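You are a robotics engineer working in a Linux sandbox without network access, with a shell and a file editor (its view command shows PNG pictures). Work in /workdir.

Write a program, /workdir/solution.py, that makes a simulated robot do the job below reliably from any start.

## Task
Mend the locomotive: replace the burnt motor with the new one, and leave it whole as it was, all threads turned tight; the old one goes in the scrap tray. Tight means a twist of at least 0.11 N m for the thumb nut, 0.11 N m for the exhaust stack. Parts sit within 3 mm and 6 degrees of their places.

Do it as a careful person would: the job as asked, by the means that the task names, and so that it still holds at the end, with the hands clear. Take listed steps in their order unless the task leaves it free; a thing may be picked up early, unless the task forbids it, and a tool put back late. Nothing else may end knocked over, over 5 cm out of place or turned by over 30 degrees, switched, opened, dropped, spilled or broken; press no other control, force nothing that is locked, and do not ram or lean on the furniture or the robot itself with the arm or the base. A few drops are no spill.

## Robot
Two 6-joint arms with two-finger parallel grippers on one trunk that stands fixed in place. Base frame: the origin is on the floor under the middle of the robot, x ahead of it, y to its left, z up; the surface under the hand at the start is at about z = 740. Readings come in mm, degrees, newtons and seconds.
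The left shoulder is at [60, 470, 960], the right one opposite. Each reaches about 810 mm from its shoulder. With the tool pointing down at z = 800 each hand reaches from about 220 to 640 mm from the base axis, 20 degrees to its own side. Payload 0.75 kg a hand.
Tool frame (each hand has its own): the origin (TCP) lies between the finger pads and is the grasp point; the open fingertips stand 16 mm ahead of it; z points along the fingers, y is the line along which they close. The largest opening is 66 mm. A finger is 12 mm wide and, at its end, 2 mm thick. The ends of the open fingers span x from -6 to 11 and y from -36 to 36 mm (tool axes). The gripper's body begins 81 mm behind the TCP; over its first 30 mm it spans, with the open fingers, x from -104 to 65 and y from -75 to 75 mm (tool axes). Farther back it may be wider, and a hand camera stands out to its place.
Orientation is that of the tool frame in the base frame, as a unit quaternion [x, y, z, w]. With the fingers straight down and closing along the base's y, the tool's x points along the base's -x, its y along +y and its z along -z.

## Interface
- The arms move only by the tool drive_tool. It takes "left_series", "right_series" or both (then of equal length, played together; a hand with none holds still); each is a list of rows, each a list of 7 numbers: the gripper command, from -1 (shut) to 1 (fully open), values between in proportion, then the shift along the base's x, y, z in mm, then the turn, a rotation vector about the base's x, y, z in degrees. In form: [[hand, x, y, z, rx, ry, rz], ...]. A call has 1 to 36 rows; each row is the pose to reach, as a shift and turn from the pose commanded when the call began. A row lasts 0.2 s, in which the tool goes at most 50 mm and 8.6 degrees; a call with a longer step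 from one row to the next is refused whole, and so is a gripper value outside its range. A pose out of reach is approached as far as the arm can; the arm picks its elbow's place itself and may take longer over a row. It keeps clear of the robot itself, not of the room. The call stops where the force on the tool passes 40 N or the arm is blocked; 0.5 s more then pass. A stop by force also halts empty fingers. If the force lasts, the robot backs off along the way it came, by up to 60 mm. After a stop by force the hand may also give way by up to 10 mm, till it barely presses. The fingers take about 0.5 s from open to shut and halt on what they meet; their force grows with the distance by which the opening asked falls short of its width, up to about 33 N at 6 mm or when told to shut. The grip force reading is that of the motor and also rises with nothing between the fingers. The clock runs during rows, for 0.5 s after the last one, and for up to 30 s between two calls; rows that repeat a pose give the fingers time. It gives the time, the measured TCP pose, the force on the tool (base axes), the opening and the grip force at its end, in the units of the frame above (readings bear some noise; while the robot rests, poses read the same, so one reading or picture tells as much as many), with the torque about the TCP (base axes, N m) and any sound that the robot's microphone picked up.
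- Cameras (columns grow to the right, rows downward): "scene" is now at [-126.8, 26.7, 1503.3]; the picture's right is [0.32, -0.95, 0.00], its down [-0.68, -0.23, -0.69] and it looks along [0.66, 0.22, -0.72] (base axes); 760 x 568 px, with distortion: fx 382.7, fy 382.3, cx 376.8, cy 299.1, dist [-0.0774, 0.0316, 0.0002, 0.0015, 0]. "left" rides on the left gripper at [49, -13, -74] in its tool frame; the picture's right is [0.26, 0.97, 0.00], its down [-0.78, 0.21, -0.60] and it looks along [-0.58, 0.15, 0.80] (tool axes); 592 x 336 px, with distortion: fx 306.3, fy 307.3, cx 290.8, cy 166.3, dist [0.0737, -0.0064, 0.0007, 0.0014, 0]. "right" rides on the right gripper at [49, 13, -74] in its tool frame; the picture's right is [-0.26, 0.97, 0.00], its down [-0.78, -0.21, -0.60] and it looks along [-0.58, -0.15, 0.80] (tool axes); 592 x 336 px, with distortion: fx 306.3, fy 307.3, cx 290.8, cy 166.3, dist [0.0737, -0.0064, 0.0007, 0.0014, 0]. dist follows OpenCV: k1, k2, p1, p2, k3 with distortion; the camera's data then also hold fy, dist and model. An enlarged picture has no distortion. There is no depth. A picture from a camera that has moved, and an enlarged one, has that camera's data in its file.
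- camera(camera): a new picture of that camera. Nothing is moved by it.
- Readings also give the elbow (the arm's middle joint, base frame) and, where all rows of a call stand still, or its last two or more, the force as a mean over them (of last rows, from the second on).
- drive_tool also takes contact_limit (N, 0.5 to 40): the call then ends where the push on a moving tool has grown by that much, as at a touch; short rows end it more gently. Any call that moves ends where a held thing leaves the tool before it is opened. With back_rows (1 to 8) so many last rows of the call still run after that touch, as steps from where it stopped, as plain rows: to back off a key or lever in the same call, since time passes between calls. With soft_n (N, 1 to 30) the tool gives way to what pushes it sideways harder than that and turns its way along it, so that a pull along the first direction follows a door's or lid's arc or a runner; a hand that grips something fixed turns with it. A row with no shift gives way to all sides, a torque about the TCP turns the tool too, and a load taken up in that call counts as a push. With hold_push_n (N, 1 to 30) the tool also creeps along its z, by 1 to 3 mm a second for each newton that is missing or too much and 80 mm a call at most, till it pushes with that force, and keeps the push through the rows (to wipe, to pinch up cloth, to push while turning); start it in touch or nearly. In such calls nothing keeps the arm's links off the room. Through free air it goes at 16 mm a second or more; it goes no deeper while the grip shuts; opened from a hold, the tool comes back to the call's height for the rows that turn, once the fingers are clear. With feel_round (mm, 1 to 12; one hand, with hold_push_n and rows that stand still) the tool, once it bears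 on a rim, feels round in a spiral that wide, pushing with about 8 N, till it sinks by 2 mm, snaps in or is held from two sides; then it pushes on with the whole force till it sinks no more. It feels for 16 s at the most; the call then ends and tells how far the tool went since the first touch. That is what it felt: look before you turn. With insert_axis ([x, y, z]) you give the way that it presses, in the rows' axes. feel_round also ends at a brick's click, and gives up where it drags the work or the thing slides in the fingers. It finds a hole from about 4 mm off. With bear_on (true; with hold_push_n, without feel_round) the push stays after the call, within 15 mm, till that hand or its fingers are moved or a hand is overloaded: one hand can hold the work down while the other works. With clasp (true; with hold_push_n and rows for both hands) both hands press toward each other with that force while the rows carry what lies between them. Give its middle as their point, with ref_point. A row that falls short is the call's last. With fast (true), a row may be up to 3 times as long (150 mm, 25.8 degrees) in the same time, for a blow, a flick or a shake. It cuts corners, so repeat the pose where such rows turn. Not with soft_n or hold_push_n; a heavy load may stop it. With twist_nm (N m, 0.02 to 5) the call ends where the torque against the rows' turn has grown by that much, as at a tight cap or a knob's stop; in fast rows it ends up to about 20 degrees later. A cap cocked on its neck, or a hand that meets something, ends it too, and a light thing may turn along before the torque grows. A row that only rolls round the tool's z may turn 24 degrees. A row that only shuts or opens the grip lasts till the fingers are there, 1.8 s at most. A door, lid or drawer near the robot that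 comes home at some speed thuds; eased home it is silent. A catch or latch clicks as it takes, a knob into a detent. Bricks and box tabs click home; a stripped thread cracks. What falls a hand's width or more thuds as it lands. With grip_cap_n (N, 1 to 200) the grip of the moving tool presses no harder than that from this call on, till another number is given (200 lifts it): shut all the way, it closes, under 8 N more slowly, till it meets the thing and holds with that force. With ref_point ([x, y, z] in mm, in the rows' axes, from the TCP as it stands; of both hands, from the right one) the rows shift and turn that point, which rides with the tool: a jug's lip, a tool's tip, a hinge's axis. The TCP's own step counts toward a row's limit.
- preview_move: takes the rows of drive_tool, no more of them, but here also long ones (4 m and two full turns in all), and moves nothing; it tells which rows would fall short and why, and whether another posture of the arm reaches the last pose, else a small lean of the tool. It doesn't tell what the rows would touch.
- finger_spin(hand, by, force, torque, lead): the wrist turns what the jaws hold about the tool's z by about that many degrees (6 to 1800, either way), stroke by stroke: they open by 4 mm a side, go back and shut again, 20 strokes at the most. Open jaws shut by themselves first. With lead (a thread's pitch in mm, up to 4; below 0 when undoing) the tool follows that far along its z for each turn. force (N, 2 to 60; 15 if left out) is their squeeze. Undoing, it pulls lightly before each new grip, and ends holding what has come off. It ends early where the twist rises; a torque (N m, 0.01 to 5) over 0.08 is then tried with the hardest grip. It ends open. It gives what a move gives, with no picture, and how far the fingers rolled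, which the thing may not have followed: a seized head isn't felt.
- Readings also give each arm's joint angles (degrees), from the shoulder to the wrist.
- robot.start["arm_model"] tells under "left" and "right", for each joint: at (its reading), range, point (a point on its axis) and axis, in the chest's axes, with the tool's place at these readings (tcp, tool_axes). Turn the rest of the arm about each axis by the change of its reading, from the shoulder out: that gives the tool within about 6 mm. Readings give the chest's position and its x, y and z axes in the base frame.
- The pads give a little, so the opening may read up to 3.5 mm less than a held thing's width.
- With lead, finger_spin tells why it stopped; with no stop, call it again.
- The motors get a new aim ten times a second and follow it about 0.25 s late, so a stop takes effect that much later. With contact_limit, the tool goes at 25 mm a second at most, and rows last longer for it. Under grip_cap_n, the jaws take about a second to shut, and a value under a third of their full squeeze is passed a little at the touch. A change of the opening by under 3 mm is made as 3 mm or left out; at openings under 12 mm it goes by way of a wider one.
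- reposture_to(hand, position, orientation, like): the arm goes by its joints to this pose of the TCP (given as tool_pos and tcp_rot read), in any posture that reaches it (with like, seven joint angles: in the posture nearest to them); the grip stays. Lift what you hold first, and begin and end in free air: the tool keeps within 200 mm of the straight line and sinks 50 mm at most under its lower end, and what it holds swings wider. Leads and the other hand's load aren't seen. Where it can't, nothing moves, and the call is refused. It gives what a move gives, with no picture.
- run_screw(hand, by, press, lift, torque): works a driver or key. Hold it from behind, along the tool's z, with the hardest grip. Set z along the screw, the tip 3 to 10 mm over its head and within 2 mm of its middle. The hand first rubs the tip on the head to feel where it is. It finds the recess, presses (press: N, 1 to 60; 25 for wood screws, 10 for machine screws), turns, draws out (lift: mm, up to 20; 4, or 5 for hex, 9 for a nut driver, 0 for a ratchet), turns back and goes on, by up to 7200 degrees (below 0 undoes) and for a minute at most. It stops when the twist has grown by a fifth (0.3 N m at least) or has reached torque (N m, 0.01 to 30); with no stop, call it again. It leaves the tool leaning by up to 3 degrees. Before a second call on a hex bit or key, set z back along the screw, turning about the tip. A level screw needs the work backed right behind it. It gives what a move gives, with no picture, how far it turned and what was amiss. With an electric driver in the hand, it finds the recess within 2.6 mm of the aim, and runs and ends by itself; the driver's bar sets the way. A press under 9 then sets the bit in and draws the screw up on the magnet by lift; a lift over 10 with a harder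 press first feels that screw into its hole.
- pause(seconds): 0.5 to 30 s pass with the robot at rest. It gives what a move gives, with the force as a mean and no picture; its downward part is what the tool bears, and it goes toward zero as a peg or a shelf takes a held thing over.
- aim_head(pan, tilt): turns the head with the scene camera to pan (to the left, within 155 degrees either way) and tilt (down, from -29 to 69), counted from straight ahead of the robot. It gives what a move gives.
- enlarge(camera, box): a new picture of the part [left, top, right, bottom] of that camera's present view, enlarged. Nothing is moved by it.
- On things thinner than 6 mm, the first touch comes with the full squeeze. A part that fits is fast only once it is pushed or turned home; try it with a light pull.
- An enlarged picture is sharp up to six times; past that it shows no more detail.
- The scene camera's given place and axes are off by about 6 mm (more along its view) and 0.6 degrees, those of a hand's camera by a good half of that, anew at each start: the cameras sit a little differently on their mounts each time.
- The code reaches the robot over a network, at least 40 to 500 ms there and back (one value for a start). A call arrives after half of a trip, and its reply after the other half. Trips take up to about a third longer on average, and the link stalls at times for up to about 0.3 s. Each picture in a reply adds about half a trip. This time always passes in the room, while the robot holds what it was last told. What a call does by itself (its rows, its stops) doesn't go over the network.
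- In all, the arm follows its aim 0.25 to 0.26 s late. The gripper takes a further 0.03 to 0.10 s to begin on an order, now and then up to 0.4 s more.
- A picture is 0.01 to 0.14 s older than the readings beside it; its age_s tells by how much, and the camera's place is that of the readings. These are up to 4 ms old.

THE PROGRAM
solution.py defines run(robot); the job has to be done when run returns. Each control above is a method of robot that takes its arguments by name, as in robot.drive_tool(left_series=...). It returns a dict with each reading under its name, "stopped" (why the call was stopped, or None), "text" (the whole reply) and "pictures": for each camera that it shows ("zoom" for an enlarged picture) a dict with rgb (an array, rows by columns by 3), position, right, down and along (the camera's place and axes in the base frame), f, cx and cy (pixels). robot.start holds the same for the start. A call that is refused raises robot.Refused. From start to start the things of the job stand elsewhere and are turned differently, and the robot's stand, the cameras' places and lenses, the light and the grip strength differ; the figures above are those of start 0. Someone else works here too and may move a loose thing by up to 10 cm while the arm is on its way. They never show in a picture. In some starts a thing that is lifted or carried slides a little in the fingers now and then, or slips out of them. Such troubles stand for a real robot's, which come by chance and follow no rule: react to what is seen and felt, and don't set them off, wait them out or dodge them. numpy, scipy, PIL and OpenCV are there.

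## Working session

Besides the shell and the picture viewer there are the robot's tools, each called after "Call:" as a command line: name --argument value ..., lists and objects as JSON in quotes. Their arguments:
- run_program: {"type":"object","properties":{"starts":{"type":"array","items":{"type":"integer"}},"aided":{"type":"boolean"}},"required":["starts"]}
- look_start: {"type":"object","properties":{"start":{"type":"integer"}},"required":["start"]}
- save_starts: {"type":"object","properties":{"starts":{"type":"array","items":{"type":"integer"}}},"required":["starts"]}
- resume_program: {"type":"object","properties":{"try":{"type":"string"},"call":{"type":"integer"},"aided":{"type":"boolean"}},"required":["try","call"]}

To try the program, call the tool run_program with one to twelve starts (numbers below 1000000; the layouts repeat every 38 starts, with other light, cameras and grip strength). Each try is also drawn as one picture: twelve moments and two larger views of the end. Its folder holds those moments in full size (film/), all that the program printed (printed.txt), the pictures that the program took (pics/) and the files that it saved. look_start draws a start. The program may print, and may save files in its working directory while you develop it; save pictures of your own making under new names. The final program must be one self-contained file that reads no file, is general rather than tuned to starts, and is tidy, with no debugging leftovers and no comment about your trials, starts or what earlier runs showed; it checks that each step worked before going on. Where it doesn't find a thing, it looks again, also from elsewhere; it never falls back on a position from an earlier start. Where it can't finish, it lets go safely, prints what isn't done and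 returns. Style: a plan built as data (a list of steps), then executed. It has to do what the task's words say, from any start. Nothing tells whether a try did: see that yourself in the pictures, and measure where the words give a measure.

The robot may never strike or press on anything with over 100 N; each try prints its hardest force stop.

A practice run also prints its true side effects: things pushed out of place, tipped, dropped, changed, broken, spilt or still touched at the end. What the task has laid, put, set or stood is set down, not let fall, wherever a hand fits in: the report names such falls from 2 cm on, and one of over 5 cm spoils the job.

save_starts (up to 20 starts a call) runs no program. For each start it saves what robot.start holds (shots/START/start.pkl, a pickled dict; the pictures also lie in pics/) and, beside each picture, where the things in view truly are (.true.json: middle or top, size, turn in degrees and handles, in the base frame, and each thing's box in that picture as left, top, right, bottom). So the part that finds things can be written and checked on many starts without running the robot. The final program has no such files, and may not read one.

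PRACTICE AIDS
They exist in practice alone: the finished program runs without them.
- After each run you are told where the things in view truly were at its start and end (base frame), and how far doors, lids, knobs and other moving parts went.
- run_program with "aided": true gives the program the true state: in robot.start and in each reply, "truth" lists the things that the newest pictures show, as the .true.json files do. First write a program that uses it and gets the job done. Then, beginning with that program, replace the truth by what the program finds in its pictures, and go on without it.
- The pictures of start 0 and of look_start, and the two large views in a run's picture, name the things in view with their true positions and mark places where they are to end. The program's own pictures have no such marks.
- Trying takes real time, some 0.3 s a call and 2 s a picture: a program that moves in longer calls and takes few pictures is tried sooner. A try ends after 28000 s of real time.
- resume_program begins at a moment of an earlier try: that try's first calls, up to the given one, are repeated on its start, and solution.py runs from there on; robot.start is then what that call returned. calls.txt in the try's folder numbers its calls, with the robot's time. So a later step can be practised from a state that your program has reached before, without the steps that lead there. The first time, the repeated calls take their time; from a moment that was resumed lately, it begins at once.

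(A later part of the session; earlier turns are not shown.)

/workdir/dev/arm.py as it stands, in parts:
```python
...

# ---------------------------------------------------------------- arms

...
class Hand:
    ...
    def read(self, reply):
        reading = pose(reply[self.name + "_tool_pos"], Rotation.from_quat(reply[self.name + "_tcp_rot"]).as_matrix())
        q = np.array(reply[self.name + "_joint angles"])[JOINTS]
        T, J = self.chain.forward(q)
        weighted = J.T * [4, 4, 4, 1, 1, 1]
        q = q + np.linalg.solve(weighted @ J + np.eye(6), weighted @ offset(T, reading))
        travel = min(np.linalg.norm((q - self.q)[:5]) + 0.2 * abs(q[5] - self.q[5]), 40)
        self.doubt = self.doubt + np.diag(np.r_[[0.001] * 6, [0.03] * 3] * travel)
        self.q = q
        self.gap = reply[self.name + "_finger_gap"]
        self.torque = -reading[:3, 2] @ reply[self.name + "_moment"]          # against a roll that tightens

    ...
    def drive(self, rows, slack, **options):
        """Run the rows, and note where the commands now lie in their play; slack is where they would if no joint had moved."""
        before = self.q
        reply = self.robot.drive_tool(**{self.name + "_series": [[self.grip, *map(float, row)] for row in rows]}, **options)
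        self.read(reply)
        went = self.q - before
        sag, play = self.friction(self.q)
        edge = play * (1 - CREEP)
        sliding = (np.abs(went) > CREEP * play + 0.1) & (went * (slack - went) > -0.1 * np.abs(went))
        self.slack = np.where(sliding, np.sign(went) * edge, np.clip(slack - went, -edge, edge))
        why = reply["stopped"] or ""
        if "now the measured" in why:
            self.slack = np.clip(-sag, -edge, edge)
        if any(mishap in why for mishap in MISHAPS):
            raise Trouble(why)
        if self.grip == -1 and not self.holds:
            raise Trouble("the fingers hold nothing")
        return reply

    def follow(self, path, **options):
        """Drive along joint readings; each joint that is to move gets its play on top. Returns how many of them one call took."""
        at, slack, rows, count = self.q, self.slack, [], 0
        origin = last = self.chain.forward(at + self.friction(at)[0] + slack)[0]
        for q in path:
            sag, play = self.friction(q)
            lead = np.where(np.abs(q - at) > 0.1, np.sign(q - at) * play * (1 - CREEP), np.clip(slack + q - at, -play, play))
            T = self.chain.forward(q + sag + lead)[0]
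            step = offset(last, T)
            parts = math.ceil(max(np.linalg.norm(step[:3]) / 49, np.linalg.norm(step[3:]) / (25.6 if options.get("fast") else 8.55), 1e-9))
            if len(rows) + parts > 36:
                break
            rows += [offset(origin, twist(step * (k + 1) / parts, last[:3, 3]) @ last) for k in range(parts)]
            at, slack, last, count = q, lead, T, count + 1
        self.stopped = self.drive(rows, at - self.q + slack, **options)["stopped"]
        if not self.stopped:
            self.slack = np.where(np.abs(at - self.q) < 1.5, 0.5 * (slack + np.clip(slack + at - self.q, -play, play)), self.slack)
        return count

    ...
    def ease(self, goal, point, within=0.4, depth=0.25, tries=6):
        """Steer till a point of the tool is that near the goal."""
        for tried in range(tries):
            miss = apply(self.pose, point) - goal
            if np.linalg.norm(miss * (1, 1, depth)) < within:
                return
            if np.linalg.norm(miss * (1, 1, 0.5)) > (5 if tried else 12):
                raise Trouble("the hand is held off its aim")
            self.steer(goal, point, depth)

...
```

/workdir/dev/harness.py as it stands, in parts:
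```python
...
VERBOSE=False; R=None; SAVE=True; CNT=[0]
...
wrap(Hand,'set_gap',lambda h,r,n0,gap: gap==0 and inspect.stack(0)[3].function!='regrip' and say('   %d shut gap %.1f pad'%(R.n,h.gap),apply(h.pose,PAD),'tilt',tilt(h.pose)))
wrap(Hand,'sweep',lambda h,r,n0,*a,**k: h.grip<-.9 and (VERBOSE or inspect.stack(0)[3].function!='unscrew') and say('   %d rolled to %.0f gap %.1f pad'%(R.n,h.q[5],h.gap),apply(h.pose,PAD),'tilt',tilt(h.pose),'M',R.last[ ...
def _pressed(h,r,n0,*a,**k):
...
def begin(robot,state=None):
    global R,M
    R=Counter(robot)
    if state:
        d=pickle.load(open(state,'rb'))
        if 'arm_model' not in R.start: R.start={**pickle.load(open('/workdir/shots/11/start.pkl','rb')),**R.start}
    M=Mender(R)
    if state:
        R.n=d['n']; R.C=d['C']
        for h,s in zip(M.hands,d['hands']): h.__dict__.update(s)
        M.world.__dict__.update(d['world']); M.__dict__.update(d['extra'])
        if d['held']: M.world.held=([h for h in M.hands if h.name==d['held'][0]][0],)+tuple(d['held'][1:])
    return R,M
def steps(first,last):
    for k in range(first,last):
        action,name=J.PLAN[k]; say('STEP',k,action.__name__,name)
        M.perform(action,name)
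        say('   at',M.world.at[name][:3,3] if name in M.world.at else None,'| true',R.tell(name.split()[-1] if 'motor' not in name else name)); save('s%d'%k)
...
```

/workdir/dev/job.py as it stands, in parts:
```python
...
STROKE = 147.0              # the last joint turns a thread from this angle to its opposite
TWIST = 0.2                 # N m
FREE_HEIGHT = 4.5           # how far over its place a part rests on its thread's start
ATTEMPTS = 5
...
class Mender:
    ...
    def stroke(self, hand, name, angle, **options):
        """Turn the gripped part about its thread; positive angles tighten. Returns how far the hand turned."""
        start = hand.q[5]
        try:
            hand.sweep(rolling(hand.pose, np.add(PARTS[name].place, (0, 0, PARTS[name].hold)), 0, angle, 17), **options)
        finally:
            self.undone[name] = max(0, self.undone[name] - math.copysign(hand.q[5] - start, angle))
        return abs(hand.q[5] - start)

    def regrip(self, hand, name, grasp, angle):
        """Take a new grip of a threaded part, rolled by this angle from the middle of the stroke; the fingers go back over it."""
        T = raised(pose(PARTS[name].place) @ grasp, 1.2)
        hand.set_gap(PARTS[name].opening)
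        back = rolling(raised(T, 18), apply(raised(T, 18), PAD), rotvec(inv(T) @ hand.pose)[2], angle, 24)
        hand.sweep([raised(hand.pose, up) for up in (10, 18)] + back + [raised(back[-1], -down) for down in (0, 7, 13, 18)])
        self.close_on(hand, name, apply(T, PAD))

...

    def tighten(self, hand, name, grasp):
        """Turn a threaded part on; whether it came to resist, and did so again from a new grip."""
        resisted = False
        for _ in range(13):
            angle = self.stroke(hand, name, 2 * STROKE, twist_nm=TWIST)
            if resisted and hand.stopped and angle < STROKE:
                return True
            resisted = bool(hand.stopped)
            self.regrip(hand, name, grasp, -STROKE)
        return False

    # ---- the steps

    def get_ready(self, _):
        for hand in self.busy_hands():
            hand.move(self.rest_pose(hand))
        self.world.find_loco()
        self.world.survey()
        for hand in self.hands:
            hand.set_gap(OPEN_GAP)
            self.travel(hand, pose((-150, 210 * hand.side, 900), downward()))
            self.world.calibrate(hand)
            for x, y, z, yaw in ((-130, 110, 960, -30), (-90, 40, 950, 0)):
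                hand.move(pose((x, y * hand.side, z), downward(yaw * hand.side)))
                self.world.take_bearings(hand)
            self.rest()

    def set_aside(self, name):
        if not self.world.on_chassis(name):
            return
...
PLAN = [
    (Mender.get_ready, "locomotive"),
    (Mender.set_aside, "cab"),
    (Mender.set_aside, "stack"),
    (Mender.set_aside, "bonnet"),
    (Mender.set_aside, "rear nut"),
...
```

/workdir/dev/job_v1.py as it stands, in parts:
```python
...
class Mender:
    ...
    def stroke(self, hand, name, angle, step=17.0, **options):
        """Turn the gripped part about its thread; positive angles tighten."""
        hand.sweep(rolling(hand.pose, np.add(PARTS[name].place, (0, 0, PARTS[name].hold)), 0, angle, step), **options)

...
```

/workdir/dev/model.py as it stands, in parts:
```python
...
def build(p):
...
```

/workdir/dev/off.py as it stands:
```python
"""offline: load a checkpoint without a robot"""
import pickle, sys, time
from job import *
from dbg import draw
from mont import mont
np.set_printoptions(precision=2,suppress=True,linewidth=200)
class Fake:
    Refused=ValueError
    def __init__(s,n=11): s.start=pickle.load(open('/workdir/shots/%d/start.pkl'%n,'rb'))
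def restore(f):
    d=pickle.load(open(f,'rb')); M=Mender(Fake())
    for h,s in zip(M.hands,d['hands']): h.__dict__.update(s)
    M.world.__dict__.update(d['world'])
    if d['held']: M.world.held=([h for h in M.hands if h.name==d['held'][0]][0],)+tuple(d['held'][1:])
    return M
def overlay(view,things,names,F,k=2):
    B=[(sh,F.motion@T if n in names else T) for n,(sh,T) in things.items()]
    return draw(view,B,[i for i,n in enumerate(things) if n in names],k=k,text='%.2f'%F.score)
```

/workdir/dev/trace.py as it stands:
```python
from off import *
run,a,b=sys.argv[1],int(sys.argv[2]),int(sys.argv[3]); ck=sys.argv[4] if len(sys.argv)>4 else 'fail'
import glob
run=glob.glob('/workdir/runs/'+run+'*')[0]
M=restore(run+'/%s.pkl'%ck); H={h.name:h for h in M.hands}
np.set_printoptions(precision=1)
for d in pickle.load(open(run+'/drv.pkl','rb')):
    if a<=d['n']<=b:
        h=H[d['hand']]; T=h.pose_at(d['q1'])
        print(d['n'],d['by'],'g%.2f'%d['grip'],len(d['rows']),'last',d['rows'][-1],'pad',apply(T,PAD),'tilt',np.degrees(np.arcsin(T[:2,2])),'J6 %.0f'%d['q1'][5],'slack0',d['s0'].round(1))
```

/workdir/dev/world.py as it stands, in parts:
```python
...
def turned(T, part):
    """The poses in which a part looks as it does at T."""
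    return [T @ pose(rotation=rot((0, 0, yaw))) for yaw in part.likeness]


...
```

```bash
cd /workdir/dev; python - <<'E'
def sub(f,a,b):
    s=open(f).read(); assert s.count(a)==1,(f,a); open(f,'w').write(s.replace(a,b))
sub('arm.py','''        self.q = q
        self.gap =''','''        self.q = self.last_read = q
        self.gap =''')
sub('arm.py','''        before = self.q
''','''        before = self.last_read
''')
sub('arm.py','''        at, slack, rows, count = self.q, self.slack, [], 0
''','''        at, slack, run, rows, count = self.q, self.slack, np.zeros(6), [], 0
''')
sub('arm.py','''            at, slack, last, count = q, lead, T, count + 1
        self.stopped = self.drive(rows, at - self.q + slack, **options)["stopped"]
        if not self.stopped:
            self.slack = np.where(np.abs(at - self.q) < 1.5, 0.5 * (slack + np.clip(slack + at - self.q, -play, play)), self.slack)
''','''            run = np.where(run * (q - at) > 0, run, 0) + q - at         # how far each joint has gone since it turned round
            at, slack, last, count = q, lead, T, count + 1
        self.stopped = self.drive(rows, at - self.q + slack, **options)["stopped"]
        if not self.stopped:
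            short = at - self.q
            self.slack = np.where((run - short) * np.sign(run) > 0.3, slack, 0.5 * (slack + np.clip(slack + short, -play, play)))
''')
sub('arm.py','''            if np.linalg.norm(miss * (1, 1, 0.5)) > (5 if tried else 12):''','''            if np.linalg.norm(miss * (1, 1, 0.3)) > (6 if tried else 12):''')
sub('job.py','''TWIST = 0.2                 # N m
''','''RESISTING, TIGHT, ENOUGH = 0.1, 0.21, 0.15      # N m: a thread begins to bear; it is tight; it will do where the fingers slip
''')
s=open('job.py').read()
i=s.index('    def tighten(self'); j=s.index('    # ---- the steps')
s=s[:i]+'''    def tighten(self, hand, name, grasp):
        """Turn a threaded part on; whether it came tight."""
        running = [0.12]
        for _ in range(13):
            self.stroke(hand, name, 2 * STROKE, twist_nm=RESISTING)
            resists = hand.stopped or hand.torque > np.median(running) + RESISTING
            if not resists:
                running.append(hand.torque)
            self.regrip(hand, name, grasp, -STROKE)
            if resists:
                if self.nip_up(hand, name, np.median(running)):
                    return True
                self.regrip(hand, name, grasp, -STROKE)
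        return False

    def nip_up(self, hand, name, running):
        """Turn on in small steps; whether the twist, less that of free running, grew to that of a tight thread."""
        peak = 0.0
        for step in range(16):
            self.stroke(hand, name, 4 if step < 3 else 8)
            torque = hand.torque - running
            peak = max(peak, torque)
            if peak > TIGHT or (peak > ENOUGH and torque < peak - 0.08):
                return True
            if step > 5 and peak < 0.5 * RESISTING:
                break
        return peak > ENOUGH

'''+s[j:]
s=s.replace('''Turn the gripped part about its thread; positive angles tighten. Returns how far the hand turned."""''','''Turn the gripped part about its thread; positive angles tighten."""''').replace("        return abs(hand.q[5] - start)\n","")
open('job.py','w').write(s)
sub('harness.py',"'M',R.last[h.name+'_moment'][2]","'M %.2f'%h.torque")
sub('harness.py',"(VERBOSE or inspect.stack(0)[3].function!='unscrew')","(VERBOSE or inspect.stack(0)[3].function!='unscrew' or h.torque<-.2 or abs(h.gap-PARTS['stack'].width+1.5)>1 and h.gap<17)")
sub('harness.py',"for h,s in zip(M.hands,d['hands']): h.__dict__.update(s)","for h,s in zip(M.hands,d['hands']): h.__dict__.update({'last_read':s['q'],**s})")
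E
cat > build.py <<'E'
"""concatenate the modules into one file"""
import re,sys
HEAD='''"""Mend the locomotive: take it apart, scrap the burnt motor, fit the new one and put all back with the threads tight.

Things are found by fitting the edges of simple solid models to the cameras' pictures. The same fits correct the arms'
readings, and a model of the joints' friction lets the soft arms be steered to a fraction of a millimetre.
PLAN, at the end, lists the steps. Units are mm, degrees, N and N m.
"""
import copy
import math
from dataclasses import dataclass

import cv2
import numpy as np
from scipy.spatial import ConvexHull
from scipy.spatial.transform import Rotation
'''
out=HEAD
for m in ('vis','parts','arm','world','job'):
    s=open('/workdir/dev/%s.py'%m).read()
    out+='\n\n'+s[s.index('# ------'):].rstrip()+'\n'
open(sys.argv[1] if len(sys.argv)>1 else '/workdir/solution.py','w').write(out)
E
python build.py /tmp/sol.py; python -c "import sys; sys.path.insert(0,'/tmp'); import sol"; wc /tmp/sol.py; python -m pyflakes /tmp/sol.py 2>&1 | head
cat > ../solution.py <<'E'
import sys; sys.path.insert(0,'/workdir/dev')
from harness import *
@guarded
def run(robot):
    J.ATTEMPTS=3
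    R,M=begin(robot); steps(0,15)
E
```

```text
 1588  9847 80150 /tmp/sol.py
python3.13: No module named pyflakes
```

Call:
run_program --starts '[1,3]' --aided true

```text
start 1: the program ran to its end; ended at 656 s after 333 calls; force stops 0; side effects: none; picture: runs/037_start1/film.png
truly, at the start (base frame, mm): new motor middle [445.0, 337.0, 774.0], turned 40.0 degrees; engine bonnet middle [435.0, 27.0, 825.0], turned -90.0 degrees; locomotive cab middle [435.0, 123.0, 846.0], turned -90.0 degrees; exhaust stack middle [435.0, -31.0, 872.0], turned -90.0 degrees; scrap tray top [485.0, -235.0, 756.0], turned 90.0 degrees; locomotive chassis middle [435.0, 55.0, 814.0], turned -90.0 degrees; locomotive project board middle [400.0, 55.0, 760.0], turned -90.0 degrees; scrap tray middle [485.0, -235.0, 763.0], turned -90.0 degrees; locomotive leaflet middle [700.0, 65.0, 873.0], turned -86.0 degrees
truly, at the end (base frame, mm): new motor middle [445.0, 337.0, 774.0], turned 40.0 degrees; ballast weight middle [435.0, 33.0, 831.0], turned -90.0 degrees; engine bonnet middle [300.0, 98.0, 783.0], turned -90.0 degrees; locomotive cab middle [299.0, 300.0, 804.0], turned -90.0 degrees; thumb nut middle [534.0, 248.0, 758.0], turned -163.0 degrees; thumb nut middle [435.0, 2.0, 847.0], turned 149.0 degrees; exhaust stack middle [297.0, -38.0, 768.0], turned -79.0 degrees; burnt motor middle [434.0, 32.0, 803.0], turned -90.0 degrees; scrap tray top [485.0, -235.0, 756.0], turned 90.0 degrees; duster middle [530.0, 613.0, 757.0], its own corners [[550.0, 625.0, 741.0], [598.0, 683.0, 741.0], [525.0, 665.0, 743.0], [504.0, 510.0, 742.0]], 33% lying open; green t-shirt middle [601.0, -547.0, 776.0], its own corners (two of the hem, then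 the upper outer ends) [[681.0, -550.0, 743.0], [606.0, -569.0, 741.0], [583.0, -447.0, 741.0], [661.0, -618.0, 743.0]], the middle of its top edge [508.0, -493.0, 742.0], 17% lying open; scrap tray middle [485.0, -235.0, 763.0], turned -90.0 degrees

start 3: the program ran to its end; ended at 517 s after 292 calls; force stops 0; side effects: none; picture: runs/037_start3/film.png
truly, at the start (base frame, mm): new motor middle [556.0, 172.0, 774.0], turned 137.0 degrees; engine bonnet middle [485.0, -73.0, 825.0], turned -90.0 degrees; locomotive cab middle [485.0, 23.0, 846.0], turned -90.0 degrees; exhaust stack middle [485.0, -131.0, 872.0], turned -90.0 degrees; scrap tray top [535.0, -335.0, 756.0], turned 90.0 degrees; locomotive chassis middle [485.0, -45.0, 814.0], turned -90.0 degrees; scrap tray middle [535.0, -335.0, 763.0], turned -90.0 degrees; locomotive project board middle [450.0, -45.0, 760.0], turned -90.0 degrees
truly, at the end (base frame, mm): new motor middle [556.0, 172.0, 774.0], turned 137.0 degrees; ballast weight middle [478.0, -60.0, 831.0], turned -89.0 degrees; engine bonnet middle [334.0, -306.0, 783.0], turned -90.0 degrees; locomotive cab middle [363.0, 231.0, 804.0], turned -90.0 degrees; thumb nut middle [477.0, -28.0, 846.0], turned -50.0 degrees; thumb nut middle [477.0, -92.0, 842.0], turned -88.0 degrees; exhaust stack middle [344.0, -133.0, 768.0], turned -61.0 degrees; burnt motor middle [482.0, -59.0, 804.0], turned -90.0 degrees; scrap tray top [535.0, -335.0, 756.0], turned 90.0 degrees; locomotive chassis middle [480.0, -46.0, 816.0], turned -90.0 degrees; locomotive project board middle [450.0, -45.0, 760.0], turned -90.0 degrees; locomotive leaflet middle [743.0, -21.0, 873.0], turned -96.0 degrees; scrap tray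 middle [535.0, -335.0, 763.0], turned -90.0 degrees; duster middle [580.0, 513.0, 757.0], its own corners [[600.0, 525.0, 741.0], [648.0, 583.0, 741.0], [575.0, 565.0, 743.0], [554.0, 410.0, 742.0]], 33% lying open
```

```bash
cd /workdir; cat runs/037_start1/out.txt | cut -c1-200 | sed -n '/^STEP 1/,$p'
```

```text
STEP 1 set_aside cab
   plan cab left pitch 0 J6 [44, 36] stretch [521, 299] to [-136.7  251.1  752. ] lean [0. 0.] [0. 0.]
   36 take_bearings/sight_loco loco x [-0.7 -0.4  0.2 -0.1 -0.  -0. ] s0.77 n151
   39 ease x3 miss [-0.  -0.  -3.1]
   46 shut gap 49.6 pad [  0.1  72.5 875.6] tilt [-0.2  0. ]
   53 sight_held/sight cab x [-0.7  0.3  0.7 -0.3  0.  -0. ] s0.63 n219
   55 press (3, 1.2) {} foot [-138.   250.   752.5] F [1.7, 0.9, 7.8] | 
   at [-135.8  250.3  752. ] | true cab [-136.  245.  804.] y-90 t0
== saved s1 call 62 t 104.0 real 102
STEP 2 set_aside stack
   screwing stack right lean 0.0 stretch 592
   66 take_bearings/sight_loco loco x [-0.5  1.9 -0.8  0.2  0.2  0.1] s0.64 n226
   68 take_bearings/sight_loco loco x [ 0.4 -0.3  0.1  0.   0.2 -0. ] s0.64 n188
   73 ease x5 miss [ 0.6 -0.1  0.4]
   82 shut gap 14.9 pad [  0.2 -85.8 868.5] tilt [-0.4 -0.4]
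   103 ease x6 miss [-1.3  0.8 -0.6]
   110 ease x3 miss [-0.6 -0.2  1.2]
   117 ease x3 miss [-0.2 -0.2 -0.5]
   124 ease x3 miss [0.6 0.3 0.3]
   128 plumb x2 miss [-0.1  0.1 -0.8]
   129 height_over_place/sight stack x [ 0.8 -0.4  0.   0.1  0.2 -0. ] s0.53 n90
   129 height_over_place/sight_loco loco x [ 0.3 -0.1  0.3  0.4  0.1 -0.2] s0.56 n177
   129 over place 11.0
   136 sight_held/sight stack x [-0.7 -0.3  0.1  0.2 -0.2  0. ] s0.61 n88
   138 press (3, 1.2) {} foot [-137.2  -90.7  752.4] F [-1.7, -2.1, 9.6] | 
   at [-137.3  -92.4  752. ] | true stack [-138.  -93.  768.] y-79 t0
== saved s2 call 145 t 264.7 real 281
STEP 3 set_aside bonnet
   plan bonnet left pitch 6 J6 [139, 144] stretch [562, 416] to [-136.4   44.7  752. ] lean [-0. -6.] [-0. -6.]
   149 take_bearings/sight_loco loco x [ 0.8  1.1  0.2 -0.3 -0.1  0. ] s0.66 n354
   151 take_bearings/sight_loco loco x [-0.3 -0.8  0.   0.3 -0.  -0. ] s0.61 n376
   159 shut gap 51.1 pad [ -0.6 -27.9 835.9] tilt [ 1.5 -7.1]
   166 sight_held/sight bonnet x [-0.7 -0.6  0.6  0.5 -0.1 -0.1] s0.76 n236
   168 press (3, 1.2) {} foot [-135.5   44.5  752.4] F [-1.6, 2.1, 9.1] | 
   at [-134.7   43.7  752. ] | true bonnet [-135.   44.  783.] y-90 t0
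== saved s3 call 175 t 313.7 real 327
STEP 4 set_aside rear nut
   screwing rear nut left lean 0.0 stretch 552
   179 take_bearings/sight_loco loco x [ 0.6 -0.8 -0.4  0.5  0.3  0. ] s0.73 n725
   184 shut gap 18.3 pad [ -0.2  18.5 842.2] tilt [0.2 0. ]
   213 ease x5 miss [-0.6 -0.5 -0.9]
   225 ease x3 miss [-0.1 -0.  -0.2]
   234 plumb x2 miss [-0.1  0.2 -0.3]
   235 height_over_place/sight rear nut x [ 0.6 -0.4 -0.1 -0.   0.  -0. ] s0.48 n91
   235 height_over_place/sight_loco loco x [-0.9 -0.4  0.3  0.  -1.   0.1] s0.69 n256
   235 over place 10.5
   244 sight_held/sight rear nut x [-0.3  0.3 -1.   0.  -0.  -0. ] s0.54 n89
   246 press (3, 1.2) {} foot [ 97.9 194.7 751.6] F [-1.9, 1.1, 9.7] | 
   at [ 98.3 194.2 752. ] | true thumb nut [ 99. 194. 758.] y-163 t0
== saved s4 call 253 t 486.8 real 505
STEP 5 set_aside front nut
   screwing front nut left lean 1.5 stretch 597
   257 take_bearings/sight_loco loco x [ 0.6 -0.6  0.4  0.1  0.  -0.1] s0.61 n632
   264 shut gap 17.7 pad [  0.7 -45.6 845.9] tilt [ 1.1 -1.2]
   270 ease x3 miss [-0.1 -0.5  0.5]
   277 ease x3 miss [-0.2 -0.1 -0.5]
   286 ease x5 miss [-0.3  0.2  0.6]
   318 plumb x2 miss [-0.2  0.4  0.7]
   319 height_over_place/sight front nut x [-0.4 -0.3 -0.4 -0.   0.   0. ] s0.35 n77
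   319 height_over_place/sight_loco loco x [-0.7 -0.2  4.7 -3.4 -0.7  0. ] s0.39 n362
   319 height_over_place/sight_loco loco x [-0.  -0.1  7.7 -5.7  0.1 -0.3] s0.55 n424
   319 over place 4.5
   321 plumb x2 miss [-0.4 -2.6  7. ]
!! 323 Trouble with the front nut: the hand is held off its aim.
  File "/workdir/dev/job.py", line 320, in regrip
  File "/workdir/dev/job.py", line 217, in close_on
  File "/workdir/dev/harness.py", line 50, in g
  File "/workdir/dev/arm.py", line 258, in ease

== saved t323 call 323 t 637.3 real 658
   330 survey/follow_loco loco x [-0.5  0.4 -0.  -0.   0.  -0. ] s0.32 n2665
   330 survey/follow_loco loco x [-0.2  0.4 -0.4 -0.  -0.  -0. ] s0.32 n2662
!! 330 Trouble with the front nut: the board is not where it was.
  File "/workdir/dev/job.py", line 492, in perform
  File "/workdir/dev/job.py", line 478, in recover
  File "/workdir/dev/world.py", line 126, in survey
  File "/workdir/dev/world.py", line 121, in follow_loco

== saved t330 call 330 t 649.3 real 673
   333 survey/follow_loco loco x [-0.5  0.4 -0.  -0.   0.  -0. ] s0.31 n2667
   333 survey/follow_loco loco x [-0.3  0.4 -0.3 -0.  -0.  -0. ] s0.32 n2669
!! 333 Trouble with the front nut: the board is not where it was.
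  File "/workdir/dev/job.py", line 492, in perform
  File "/workdir/dev/job.py", line 478, in recover
  File "/workdir/dev/world.py", line 126, in survey
  File "/workdir/dev/world.py", line 121, in follow_loco

== saved t333 call 333 t 649.3 real 680
Traceback (most recent call last):
  File "/workdir/dev/harness.py", line 99, in run
    try: f(robot)
         ~^^^^^^^
  File "solution.py", line 6, in run
    R,M=begin(robot); steps(0,15)
                      ~~~~~^^^^^^
  File "/workdir/dev/harness.py", line 95, in steps
    M.perform(action,name)
    ~~~~~~~~~^^^^^^^^^^^^^
  File "/workdir/dev/job.py", line 500, in perform
    raise Trouble(f"giving up on the {name}")
arm.Trouble: giving up on the front nut

== saved fail call 333 t 649.3 real 680
```

```bash
cd /workdir; cat runs/037_start3/out.txt | cut -c1-200 | sed -n '/^STEP 2/,$p'
```

```text
STEP 2 set_aside stack
   screwing stack right lean 0.0 stretch 560
   67 take_bearings/sight_loco loco x [ 0.1  2.4  0.2 -0.  -0.3 -0.1] s0.64 n247
   71 ease x4 miss [-0.4  0.3  1.3]
   80 shut gap 14.5 pad [  0.4 -85.9 867.7] tilt [-1.2 -0.8]
   113 plumb x2 miss [-0.   0.3  1.7]
   114 height_over_place/sight stack x [ 1.  -0.4 -0.7 -0.2  0.1 -0. ] s0.68 n157
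   114 height_over_place/sight_loco loco x [-0.4 -0.6  0.3  0.  -0.1 -0.4] s0.52 n335
   114 over place 12.1
   121 sight_held/sight stack x [-0.4 -0.9 -0.9  0.2  0.2 -0. ] s0.58 n154
   123 press (3, 1.2) {} foot [-138.9  -91.2  752.6] F [-0.7, -1.7, 10.0] | 
   at [-139.6  -88.3  752. ] | true stack [-141.  -88.  768.] y-61 t0
== saved s2 call 130 t 238.6 real 263
STEP 3 set_aside bonnet
   plan bonnet right pitch 12 J6 [129, 98] stretch [556, 298] to [-150.9 -265.6  752. ] lean [-0. 12.] [-0. 12.]
   134 take_bearings/sight_loco loco x [ 0.2 -0.2  0.9  0.2  0.  -0.1] s0.72 n264
   139 ease x5 miss [-0.7 -0.4 -3.1]
   147 ease x3 miss [0.4 0.2 0.2]
   148 shut gap 51.0 pad [  1.5 -27.8 837.4] tilt [-1.  11.2]
   155 sight_held/sight bonnet x [ 1.2  0.1 -0.1 -0.1  0.8  0.2] s0.73 n212
   157 press (3, 1.2) {} foot [-150.5 -263.   753.3] F [1.6, 0.6, 2.6] | 
   at [-149.6 -262.4  752. ] | true bonnet [-151. -261.  783.] y-90 t0
== saved s3 call 164 t 290.2 real 310
STEP 4 set_aside rear nut
   screwing rear nut right lean 7.5 stretch 598
   168 take_bearings/sight_loco loco x [ 0.6  0.3 -0.8 -0.3  0.  -0. ] s0.73 n608
   175 shut gap 18.7 pad [ -0.1  17.9 842.8] tilt [5.2 5.6]
   182 ease x4 miss [ 0.1  0.1 -1.1]
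   190 ease x4 miss [0.7 0.3 0.1]
   198 ease x4 miss [ 0.  -0.4 -0.3]
   206 ease x4 miss [-0.1 -0.7 -0.1]
   213 ease x3 miss [ 0.  -0.3 -0.6]
   229 ease x6 miss [1.  0.7 0.8]
!! 230 Trouble with the rear nut: a pose is past a joint's limit.
  File "/workdir/dev/job.py", line 310, in stroke
  File "/workdir/dev/harness.py", line 50, in g
  File "/workdir/dev/arm.py", line 279, in sweep
  File "/workdir/dev/arm.py", line 137, in joints_for

== saved t230 call 230 t 412.4 real 443
   screwing rear nut right lean 8.0 stretch 597
   241 take_bearings/sight_loco loco x [-0.2  0.   0.1  0.1  0.  -0. ] s0.62 n596
   246 shut gap 18.8 pad [ -0.2  17.  843.6] tilt [6.1 5.9]
   247 rolled to -99 gap 18.1 pad [ -1.4  18.5 842.7] tilt [6.2 7.1] M -0.21
!! 252 Trouble with the rear nut: the hand is held off its aim.
  File "/workdir/dev/job.py", line 320, in regrip
  File "/workdir/dev/job.py", line 217, in close_on
  File "/workdir/dev/harness.py", line 50, in g
  File "/workdir/dev/arm.py", line 258, in ease

== saved t252 call 252 t 451.9 real 483
   screwing rear nut right lean 8.0 stretch 597
   263 take_bearings/sight_loco loco x [-0.  -0.3  0.1  0.2  0.  -0.1] s0.58 n615
   266 ease x3 miss [-0.3  0.1  0.1]
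   270 shut gap 19.0 pad [  0.   17.6 843.5] tilt [5.3 5.6]
   278 ease x5 miss [ 0.1 -0.6 -0.6]
   282 plumb x2 miss [ 0.3  0.2 -6.9]
   283 height_over_place/sight rear nut x [-0.2 -1.5 -0.8  0.  -0.   0. ] s0.41 n98
   283 height_over_place/sight_loco loco x [-0.6 -0.8 -0.3 -0.2 -0.4  0. ] s0.66 n464
   283 over place 4.2
   284 plumb x1 miss [-1.2 -1.4  5.7]
   290 ease x4 miss [-0.7  0.5  1. ]
   STOP 292 drive_tool stopped in row 9 (right hand): the held thing left the tool; the commanded pose is now the measured one
!! 292 Trouble with the rear nut: stopped in row 9 (right hand): the held thing left the tool; the commanded pose is now the measured one.
  File "/workdir/dev/arm.py", line 279, in sweep
  File "/workdir/dev/arm.py", line 198, in follow
  File "/workdir/dev/harness.py", line 67, in drive
  File "/workdir/dev/arm.py", line 178, in drive

== saved t292 call 292 t 516.9 real 546
Traceback (most recent call last):
  File "/workdir/dev/harness.py", line 99, in run
    try: f(robot)
         ~^^^^^^^
  File "solution.py", line 6, in run
    R,M=begin(robot); steps(0,15)
                      ~~~~~^^^^^^
  File "/workdir/dev/harness.py", line 95, in steps
    M.perform(action,name)
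    ~~~~~~~~~^^^^^^^^^^^^^
  File "/workdir/dev/job.py", line 500, in perform
    raise Trouble(f"giving up on the {name}")
arm.Trouble: giving up on the rear nut

== saved fail call 292 t 516.9 real 546
```

```bash
cd /workdir/dev; python trace.py 037_start1 258 326 | cut -c1-150
```

```text
258 steer g-0.03 2 last [ 3.8  5.5 -2.2  0.   0.   0. ] pad [ -0.4 -43.2 860.3] tilt [ 0.8 -0.8] J6 -146 slack0 [ 0.3  0.9 -0.5  0.1 -0.1  0.1]
259 steer g-0.03 4 last [ -3.7  -7.7 -11.5   0.    0.    0. ] pad [  1.1 -46.  857.9] tilt [ 1.1 -1.3] J6 -146 slack0 [-0.3 -0.5  0.5  0.1 -0.1 -0.3]
260 steer g-0.03 1 last [-2.   1.3 -0.8  0.   0.   0. ] pad [ -1.1 -45.3 847.5] tilt [ 0.8 -0.8] J6 -146 slack0 [ 0.3  0.9 -0.5  0.1 -0.1  0.3]
261 steer g-0.03 3 last [ 5.7  4.1 -7.6  0.   0.   0. ] pad [ -1.5 -44.7 841.1] tilt [ 0.8 -0.8] J6 -146 slack0 [ 0.3 -0.6  0.5  0.1 -0.1  0.3]
262 steer g-0.03 1 last [ 1.1 -0.5 -0.5  0.   0.   0. ] pad [ -0.1 -44.3 842.9] tilt [ 0.8 -1. ] J6 -146 slack0 [-0.3 -0.1 -0.2  0.1 -0.1 -0.3]
263 steer g-0.03 2 last [-5.2 -5.5 -2.6  0.   0.   0. ] pad [ -0.4 -46.4 845.5] tilt [ 1.  -1.3] J6 -146 slack0 [-0.3  0.5 -0.5  0.   0.1 -0.3]
264 g g-1.00 1 last [0. 0. 0. 0. 0. 0.] pad [  0.7 -45.6 845.9] tilt [ 1.1 -1.2] J6 -146 slack0 [ 0.3  0.9 -0.5 -0.  -0.1  0.3]
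265 sweep g-1.00 16 last [   8.9    4.9   13.4    1.7   -9.4 -101.5] pad [ -1.3 -46.5 846.3] tilt [ 0.6 -1. ] J6 111 slack0 [ 0.3  0.9 -0.4  0.1 -0.1 
266 g g-0.03 1 last [0. 0. 0. 0. 0. 0.] pad [ -1.  -46.6 851.1] tilt [ 0.7 -1.2] J6 111 slack0 [-0.3 -0.9  0.5  0.  -0.1  0.3]
267 sweep g-0.03 17 last [ -4.7   1.4 -24.1  -0.5   8.8 102.4] pad [  1.5 -46.  841. ] tilt [ 1.  -0.7] J6 -145 slack0 [-0.2 -0.9  0.5  0.  -0.1  0.3]
268 steer g-0.03 3 last [-5.5 -5.8  8.8  0.   0.   0. ] pad [ -2.  -47.1 844.8] tilt [ 0.7 -0.3] J6 -144 slack0 [-0.3  0.9  0.5 -0.2 -0.1 -0.3]
269 steer g-0.03 3 last [7.  5.  0.5 0.  0.  0. ] pad [  1.2 -45.8 845.8] tilt [ 0.7 -0.3] J6 -145 slack0 [ 0.3  0.9 -0.5 -0.1  0.1  0.3]
270 steer g-0.03 3 last [-6.3 -4.5  3.9  0.   0.   0. ] pad [ -0.1 -46.5 845.7] tilt [ 0.6 -0.2] J6 -145 slack0 [-0.3  0.9  0.2 -0.1 -0.1 -0.3]
271 g g-1.00 1 last [0. 0. 0. 0. 0. 0.] pad [  0.2 -46.  845.4] tilt [ 0.7 -0.2] J6 -145 slack0 [ 0.3  0.4  0.2 -0.1  0.1  0.3]
272 sweep g-1.00 16 last [  11.8    3.3   15.2    0.1   -7.3 -101.7] pad [ -0.8 -47.3 846.8] tilt [0.9 1.1] J6 -16 slack0 [ 0.3  0.6  0.5 -0.   0.1  0
273 g g-0.03 1 last [0. 0. 0. 0. 0. 0.] pad [ -1.1 -47.1 846.8] tilt [0.9 1.1] J6 -15 slack0 [-0.3 -0.9  0.5  0.  -0.2  0.3]
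274 sweep g-0.03 12 last [  -6.3    8.9  -25.1    2.1   -7.8 -128.9] pad [ -2.8 -45.3 841. ] tilt [ 2.5 -1.5] J6 -145 slack0 [-0.3 -0.9 -0.5  0.   0.1
275 steer g-0.03 3 last [ 4.5 -2.8  9.4  0.   0.   0. ] pad [ -1.2 -47.5 841.2] tilt [ 2.1 -1. ] J6 -145 slack0 [-0.3  0.9  0.5  0.1 -0.1 -0.3]
276 steer g-0.03 2 last [1.6 1.2 6.1 0.  0.  0. ] pad [  0.3 -45.5 841.8] tilt [ 1.8 -0.6] J6 -145 slack0 [-0.3  0.9 -0.5  0.1  0.1 -0.3]
277 steer g-0.03 2 last [-5.1 -4.5  3.8  0.   0.   0. ] pad [ -0.2 -46.1 844.7] tilt [ 1.8 -0.6] J6 -145 slack0 [-0.3  0.9 -0.5  0.1  0.1 -0.3]
278 g g-1.00 1 last [0. 0. 0. 0. 0. 0.] pad [  0.3 -45.8 845.2] tilt [ 1.7 -0.3] J6 -145 slack0 [ 0.3  0.8 -0.5  0.1  0.1  0.3]
279 sweep g-1.00 16 last [  11.4    3.3   18.1    1.8   -7.7 -101.6] pad [ -1.1 -46.7 846.2] tilt [0.1 0. ] J6 112 slack0 [ 0.3  0.9  0.5  0.1 -0.1  0
280 g g-0.03 1 last [0. 0. 0. 0. 0. 0.] pad [  1.4 -48.3 848.6] tilt [ 0.5 -0.9] J6 112 slack0 [-0.2 -0.9  0.5 -0.  -0.2  0.3]
281 sweep g-0.03 17 last [ -7.5   1.7 -21.7  -0.7   8.  102.1] pad [  0.5 -46.1 847.8] tilt [ 1.3 -0.4] J6 -144 slack0 [-0.3 -0.9  0.5 -0.1  0.1 -0.2]
282 steer g-0.03 2 last [-5.7 -4.3 -1.3  0.   0.   0. ] pad [ -0.8 -47.  844.8] tilt [ 1.2 -0.3] J6 -144 slack0 [-0.3  0.9  0.5 -0.2 -0.1 -0.3]
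283 steer g-0.03 2 last [6.  4.7 0.9 0.  0.  0. ] pad [ -0.7 -45.2 841.3] tilt [0.9 0.1] J6 -144 slack0 [ 0.3  0.9  0.5 -0.1 -0.1  0.3]
284 steer g-0.03 3 last [-2.6 -5.8  8.5  0.   0.   0. ] pad [  1.3 -47.6 849.7] tilt [0.9 0.1] J6 -144 slack0 [-0.3  0.9  0.5 -0.1 -0.1 -0.3]
285 steer g-0.03 1 last [-1.3  0.1  1.1  0.   0.   0. ] pad [  0.8 -46.9 845.9] tilt [0.7 0.3] J6 -144 slack0 [ 0.2  0.9  0.5 -0.1 -0.1  0.2]
286 steer g-0.03 2 last [-0.8  0.6  5.5  0.   0.   0. ] pad [ -0.3 -45.8 845.8] tilt [0.4 0.6] J6 -144 slack0 [ 0.3  0.9  0.5 -0.1 -0.1  0.3]
287 g g-1.00 1 last [0. 0. 0. 0. 0. 0.] pad [ -0.2 -46.  845.7] tilt [0.5 0.5] J6 -144 slack0 [ 0.3  0.3  0.5 -0.1  0.1  0.3]
288 sweep g-1.00 16 last [  12.2    3.8   13.9    0.1   -6.  -101.8] pad [  0.4 -44.5 849.8] tilt [1.2 2.1] J6 -54 slack0 [ 0.3  0.4  0.5 -0.1  0.1  0
289 g g-0.03 1 last [0. 0. 0. 0. 0. 0.] pad [  0.6 -45.  845.2] tilt [1.2 2.1] J6 -54 slack0 [-0.3 -0.9  0.5 -0.1 -0.2  0.3]
290 sweep g-0.03 10 last [ -6.1   6.8 -23.1   0.8  -3.8 -90.5] pad [ -5.4 -49.1 841.1] tilt [ 1.5 -0.9] J6 -144 slack0 [-0.3 -0.9 -0.5 -0.1  0.1  0.2]
291 steer g-0.03 3 last [6.8 1.4 9.  0.  0.  0. ] pad [ -1.  -45.6 843. ] tilt [ 1.  -0.2] J6 -145 slack0 [-0.3  0.9  0.5  0.1 -0.1 -0.3]
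292 steer g-0.03 1 last [ 1.1 -0.3  2.2  0.   0.   0. ] pad [ -0.5 -46.  845.5] tilt [ 1.  -0.1] J6 -145 slack0 [-0.3  0.9 -0.5  0.1  0.1 -0.3]
293 g g-1.00 1 last [0. 0. 0. 0. 0. 0.] pad [  0.  -45.7 845.5] tilt [ 1.  -0.1] J6 -145 slack0 [-0.3  0.9 -0.5  0.1  0.1 -0.3]
294 sweep g-1.00 16 last [   5.2    2.1   13.1    1.5   -7.4 -101.6] pad [ -1.  -46.  845.5] tilt [ 0.7 -0.2] J6 112 slack0 [-0.3  0.9 -0.5  0.1 -0.1 
295 g g-0.03 1 last [0. 0. 0. 0. 0. 0.] pad [ -0.9 -45.9 845.7] tilt [ 0.7 -0.3] J6 112 slack0 [-0.3 -0.9  0.5  0.  -0.1  0.3]
296 sweep g-0.03 17 last [ -5.8   0.4 -18.5  -1.1   8.1 102.5] pad [  0.2 -45.5 845.3] tilt [ 0.7 -0.8] J6 -144 slack0 [-0.3 -0.8  0.4  0.  -0.1 -0.2]
297 g g-1.00 1 last [0. 0. 0. 0. 0. 0.] pad [ -0.1 -45.4 844.4] tilt [ 0.7 -0.7] J6 -145 slack0 [-0.3  0.9  0.5  0.1 -0.1 -0.3]
298 sweep g-1.00 16 last [   7.3   -0.7   17.     0.2   -8.4 -101.8] pad [ -0.9 -46.2 844.9] tilt [ 0.  -0.8] J6 112 slack0 [-0.3  0.7  0.5  0.1 -0.1 
299 g g-0.03 1 last [0. 0. 0. 0. 0. 0.] pad [  0.1 -45.8 842.2] tilt [ 0.4 -0.9] J6 113 slack0 [-0.3 -0.9  0.5 -0.  -0.1  0.3]
300 sweep g-0.03 17 last [ -7.4   2.8 -20.6  -0.3   9.1 101.5] pad [  0.1 -42.3 841.3] tilt [ 0.5 -1.3] J6 -145 slack0 [-0.3 -0.9 -0.5  0.1  0.1 -0.3]
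301 steer g-0.03 4 last [-3.9 -9.9  8.9  0.   0.   0. ] pad [ -0.9 -47.6 844.5] tilt [ 0.1 -0.6] J6 -144 slack0 [-0.3  0.9  0.5 -0.2 -0.1 -0.1]
302 steer g-0.03 3 last [6.2 5.4 2.9 0.  0.  0. ] pad [  0.8 -46.2 846. ] tilt [-0.  -0.5] J6 -144 slack0 [ 0.3 -0.1  0.5 -0.1 -0.1 -0.1]
303 g g-1.00 1 last [0. 0. 0. 0. 0. 0.] pad [  2.1 -46.3 845.8] tilt [ 0.1 -0.6] J6 -145 slack0 [-0.3 -0.7  0.5 -0.1 -0.1 -0.3]
304 sweep g-1.00 16 last [   3.4    0.1    1.6    0.8   -8.4 -101.5] pad [ -1.4 -47.8 846.3] tilt [ 0.6 -0.6] J6 113 slack0 [-0.2 -0.7  0.5 -0.1  0.1 
305 g g-0.03 1 last [0. 0. 0. 0. 0. 0.] pad [ -0.1 -48.6 843.2] tilt [ 0.9 -0.8] J6 113 slack0 [-0.3 -0.9  0.5  0.  -0.1  0.3]
306 sweep g-0.03 17 last [ -6.    2.3 -16.2  -0.8   8.4 101.4] pad [  1.  -45.2 841.4] tilt [ 0.6 -1.6] J6 -145 slack0 [-0.3 -0.9  0.5  0.1  0.1 -0.3]
307 steer g-0.03 3 last [-4.7 -6.6  8.5  0.   0.   0. ] pad [ -2.  -46.6 842.2] tilt [ 0.1 -0.9] J6 -145 slack0 [-0.3  0.9  0.5 -0.1 -0.1 -0.2]
308 steer g-0.03 3 last [7.  4.6 3.  0.  0.  0. ] pad [  0.6 -46.  844.1] tilt [ 0.  -0.8] J6 -145 slack0 [ 0.3  0.9 -0.5 -0.1  0.1  0.3]
309 g g-1.00 1 last [0. 0. 0. 0. 0. 0.] pad [  1.  -45.7 844.1] tilt [ 0.1 -0.7] J6 -145 slack0 [-0.3  0.9 -0.5 -0.   0.1 -0.3]
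310 sweep g-1.00 16 last [   4.5    0.5   13.1   -0.1   -8.6 -101.6] pad [ -0.8 -46.9 844.8] tilt [-0.3 -0.5] J6 112 slack0 [-0.3  0.9 -0.5  0.   0.1 
311 g g-0.03 1 last [0. 0. 0. 0. 0. 0.] pad [ -0.5 -46.  844.6] tilt [-0.4 -0.3] J6 113 slack0 [-0.3 -0.9  0.5  0.1 -0.1  0.3]
312 sweep g-0.03 17 last [ -5.7   1.5 -17.9  -0.1   7.3 101.8] pad [  0.6 -45.1 843.6] tilt [ 1.1 -0.4] J6 -145 slack0 [-0.3 -0.8  0.3  0.1 -0.1 -0.3]
313 steer g-0.03 2 last [-6.1 -5.1 -0.4  0.   0.   0. ] pad [ -0.5 -46.3 842.1] tilt [ 1.1 -0.4] J6 -144 slack0 [-0.3  0.9  0.5 -0.2 -0.1 -0.3]
314 steer g-0.03 3 last [6.8 2.7 6.6 0.  0.  0. ] pad [  0.  -46.2 846.1] tilt [0.8 0.1] J6 -144 slack0 [ 0.3  0.8  0.4 -0.1 -0.  -0.2]
315 g g-1.00 1 last [0. 0. 0. 0. 0. 0.] pad [  0.8 -45.9 846.3] tilt [ 0.8 -0.1] J6 -144 slack0 [-0.3  0.9  0.2 -0.1 -0.1 -0.3]
316 sweep g-1.00 18 last [  2.8  -0.3  15.9   0.   -4.9 -65.3] pad [  0.1 -46.2 847. ] tilt [-0.2  0.1] J6 149 slack0 [-0.3  0.9  0.1 -0.1  0.  -0.3]
317 steer g-1.00 2 last [-3.  -1.6  3.5  0.   0.   0. ] pad [ -0.1 -46.1 847. ] tilt [-0.1 -0. ] J6 150 slack0 [-0.1 -0.9  0.5 -0.1 -0.1  0.3]
318 steer g-1.00 1 last [ 0.4 -1.9  1.8  0.   0.   0. ] pad [ -0.2 -45.8 854.7] tilt [-0. -0.] J6 150 slack0 [ 0.2 -0.9  0.5 -0.1  0.1  0.3]
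320 steer g-1.00 2 last [4.6 5.6 0.5 0.  0.  0. ] pad [  0.  -48.9 854.1] tilt [ 0.2 -0.6] J6 150 slack0 [ 0.3  0.4 -0.5 -0.1  0.1  0.3]
321 steer g-1.00 2 last [-0.   2.5 -3.4  0.   0.   0. ] pad [ -0.3 -48.7 854. ] tilt [ 0.5 -1.1] J6 149 slack0 [-0.3 -0.8  0.5 -0.1 -0.1 -0.3]
322 g g-0.03 1 last [0. 0. 0. 0. 0. 0.] pad [  2.1 -44.  849.7] tilt [ 0.3 -0.6] J6 149 slack0 [-0.3 -0.9  0.5 -0.1  0.1 -0.3]
323 sweep g-0.03 19 last [ -4.2   2.5 -27.    0.2   5.8  65.4] pad [ 19.  -36.4 855.9] tilt [ 2.2 -2.5] J6 -145 slack0 [ 0.1 -0.8 -0.4 -0.   0.1 -0.2]
324 g g-0.03 1 last [0. 0. 0. 0. 0. 0.] pad [ 19.3 -36.3 855.7] tilt [ 2.3 -2.5] J6 -145 slack0 [-0.3  0.9  0.5 -0.2 -0.1 -0.2]
325 move g-0.03 5 last [ 0.7 -0.9 54.8 -0.5 -0.5 -0.4] pad [  6.9 -37.3 891.7] tilt [ 0.6 -0.9] J6 -145 slack0 [-0.3  0.9  0.4 -0.1 -0.  -0.2]
326 move g-0.03 5 last [-31.5  37.  133.3   0.1  -0.1  -0.2] pad [ -22.3   -2.6 1023.6] tilt [ 0.5 -0.6] J6 -145 slack0 [-0.3  0.9 -0.5 -0.2  0.1 -0.1
```

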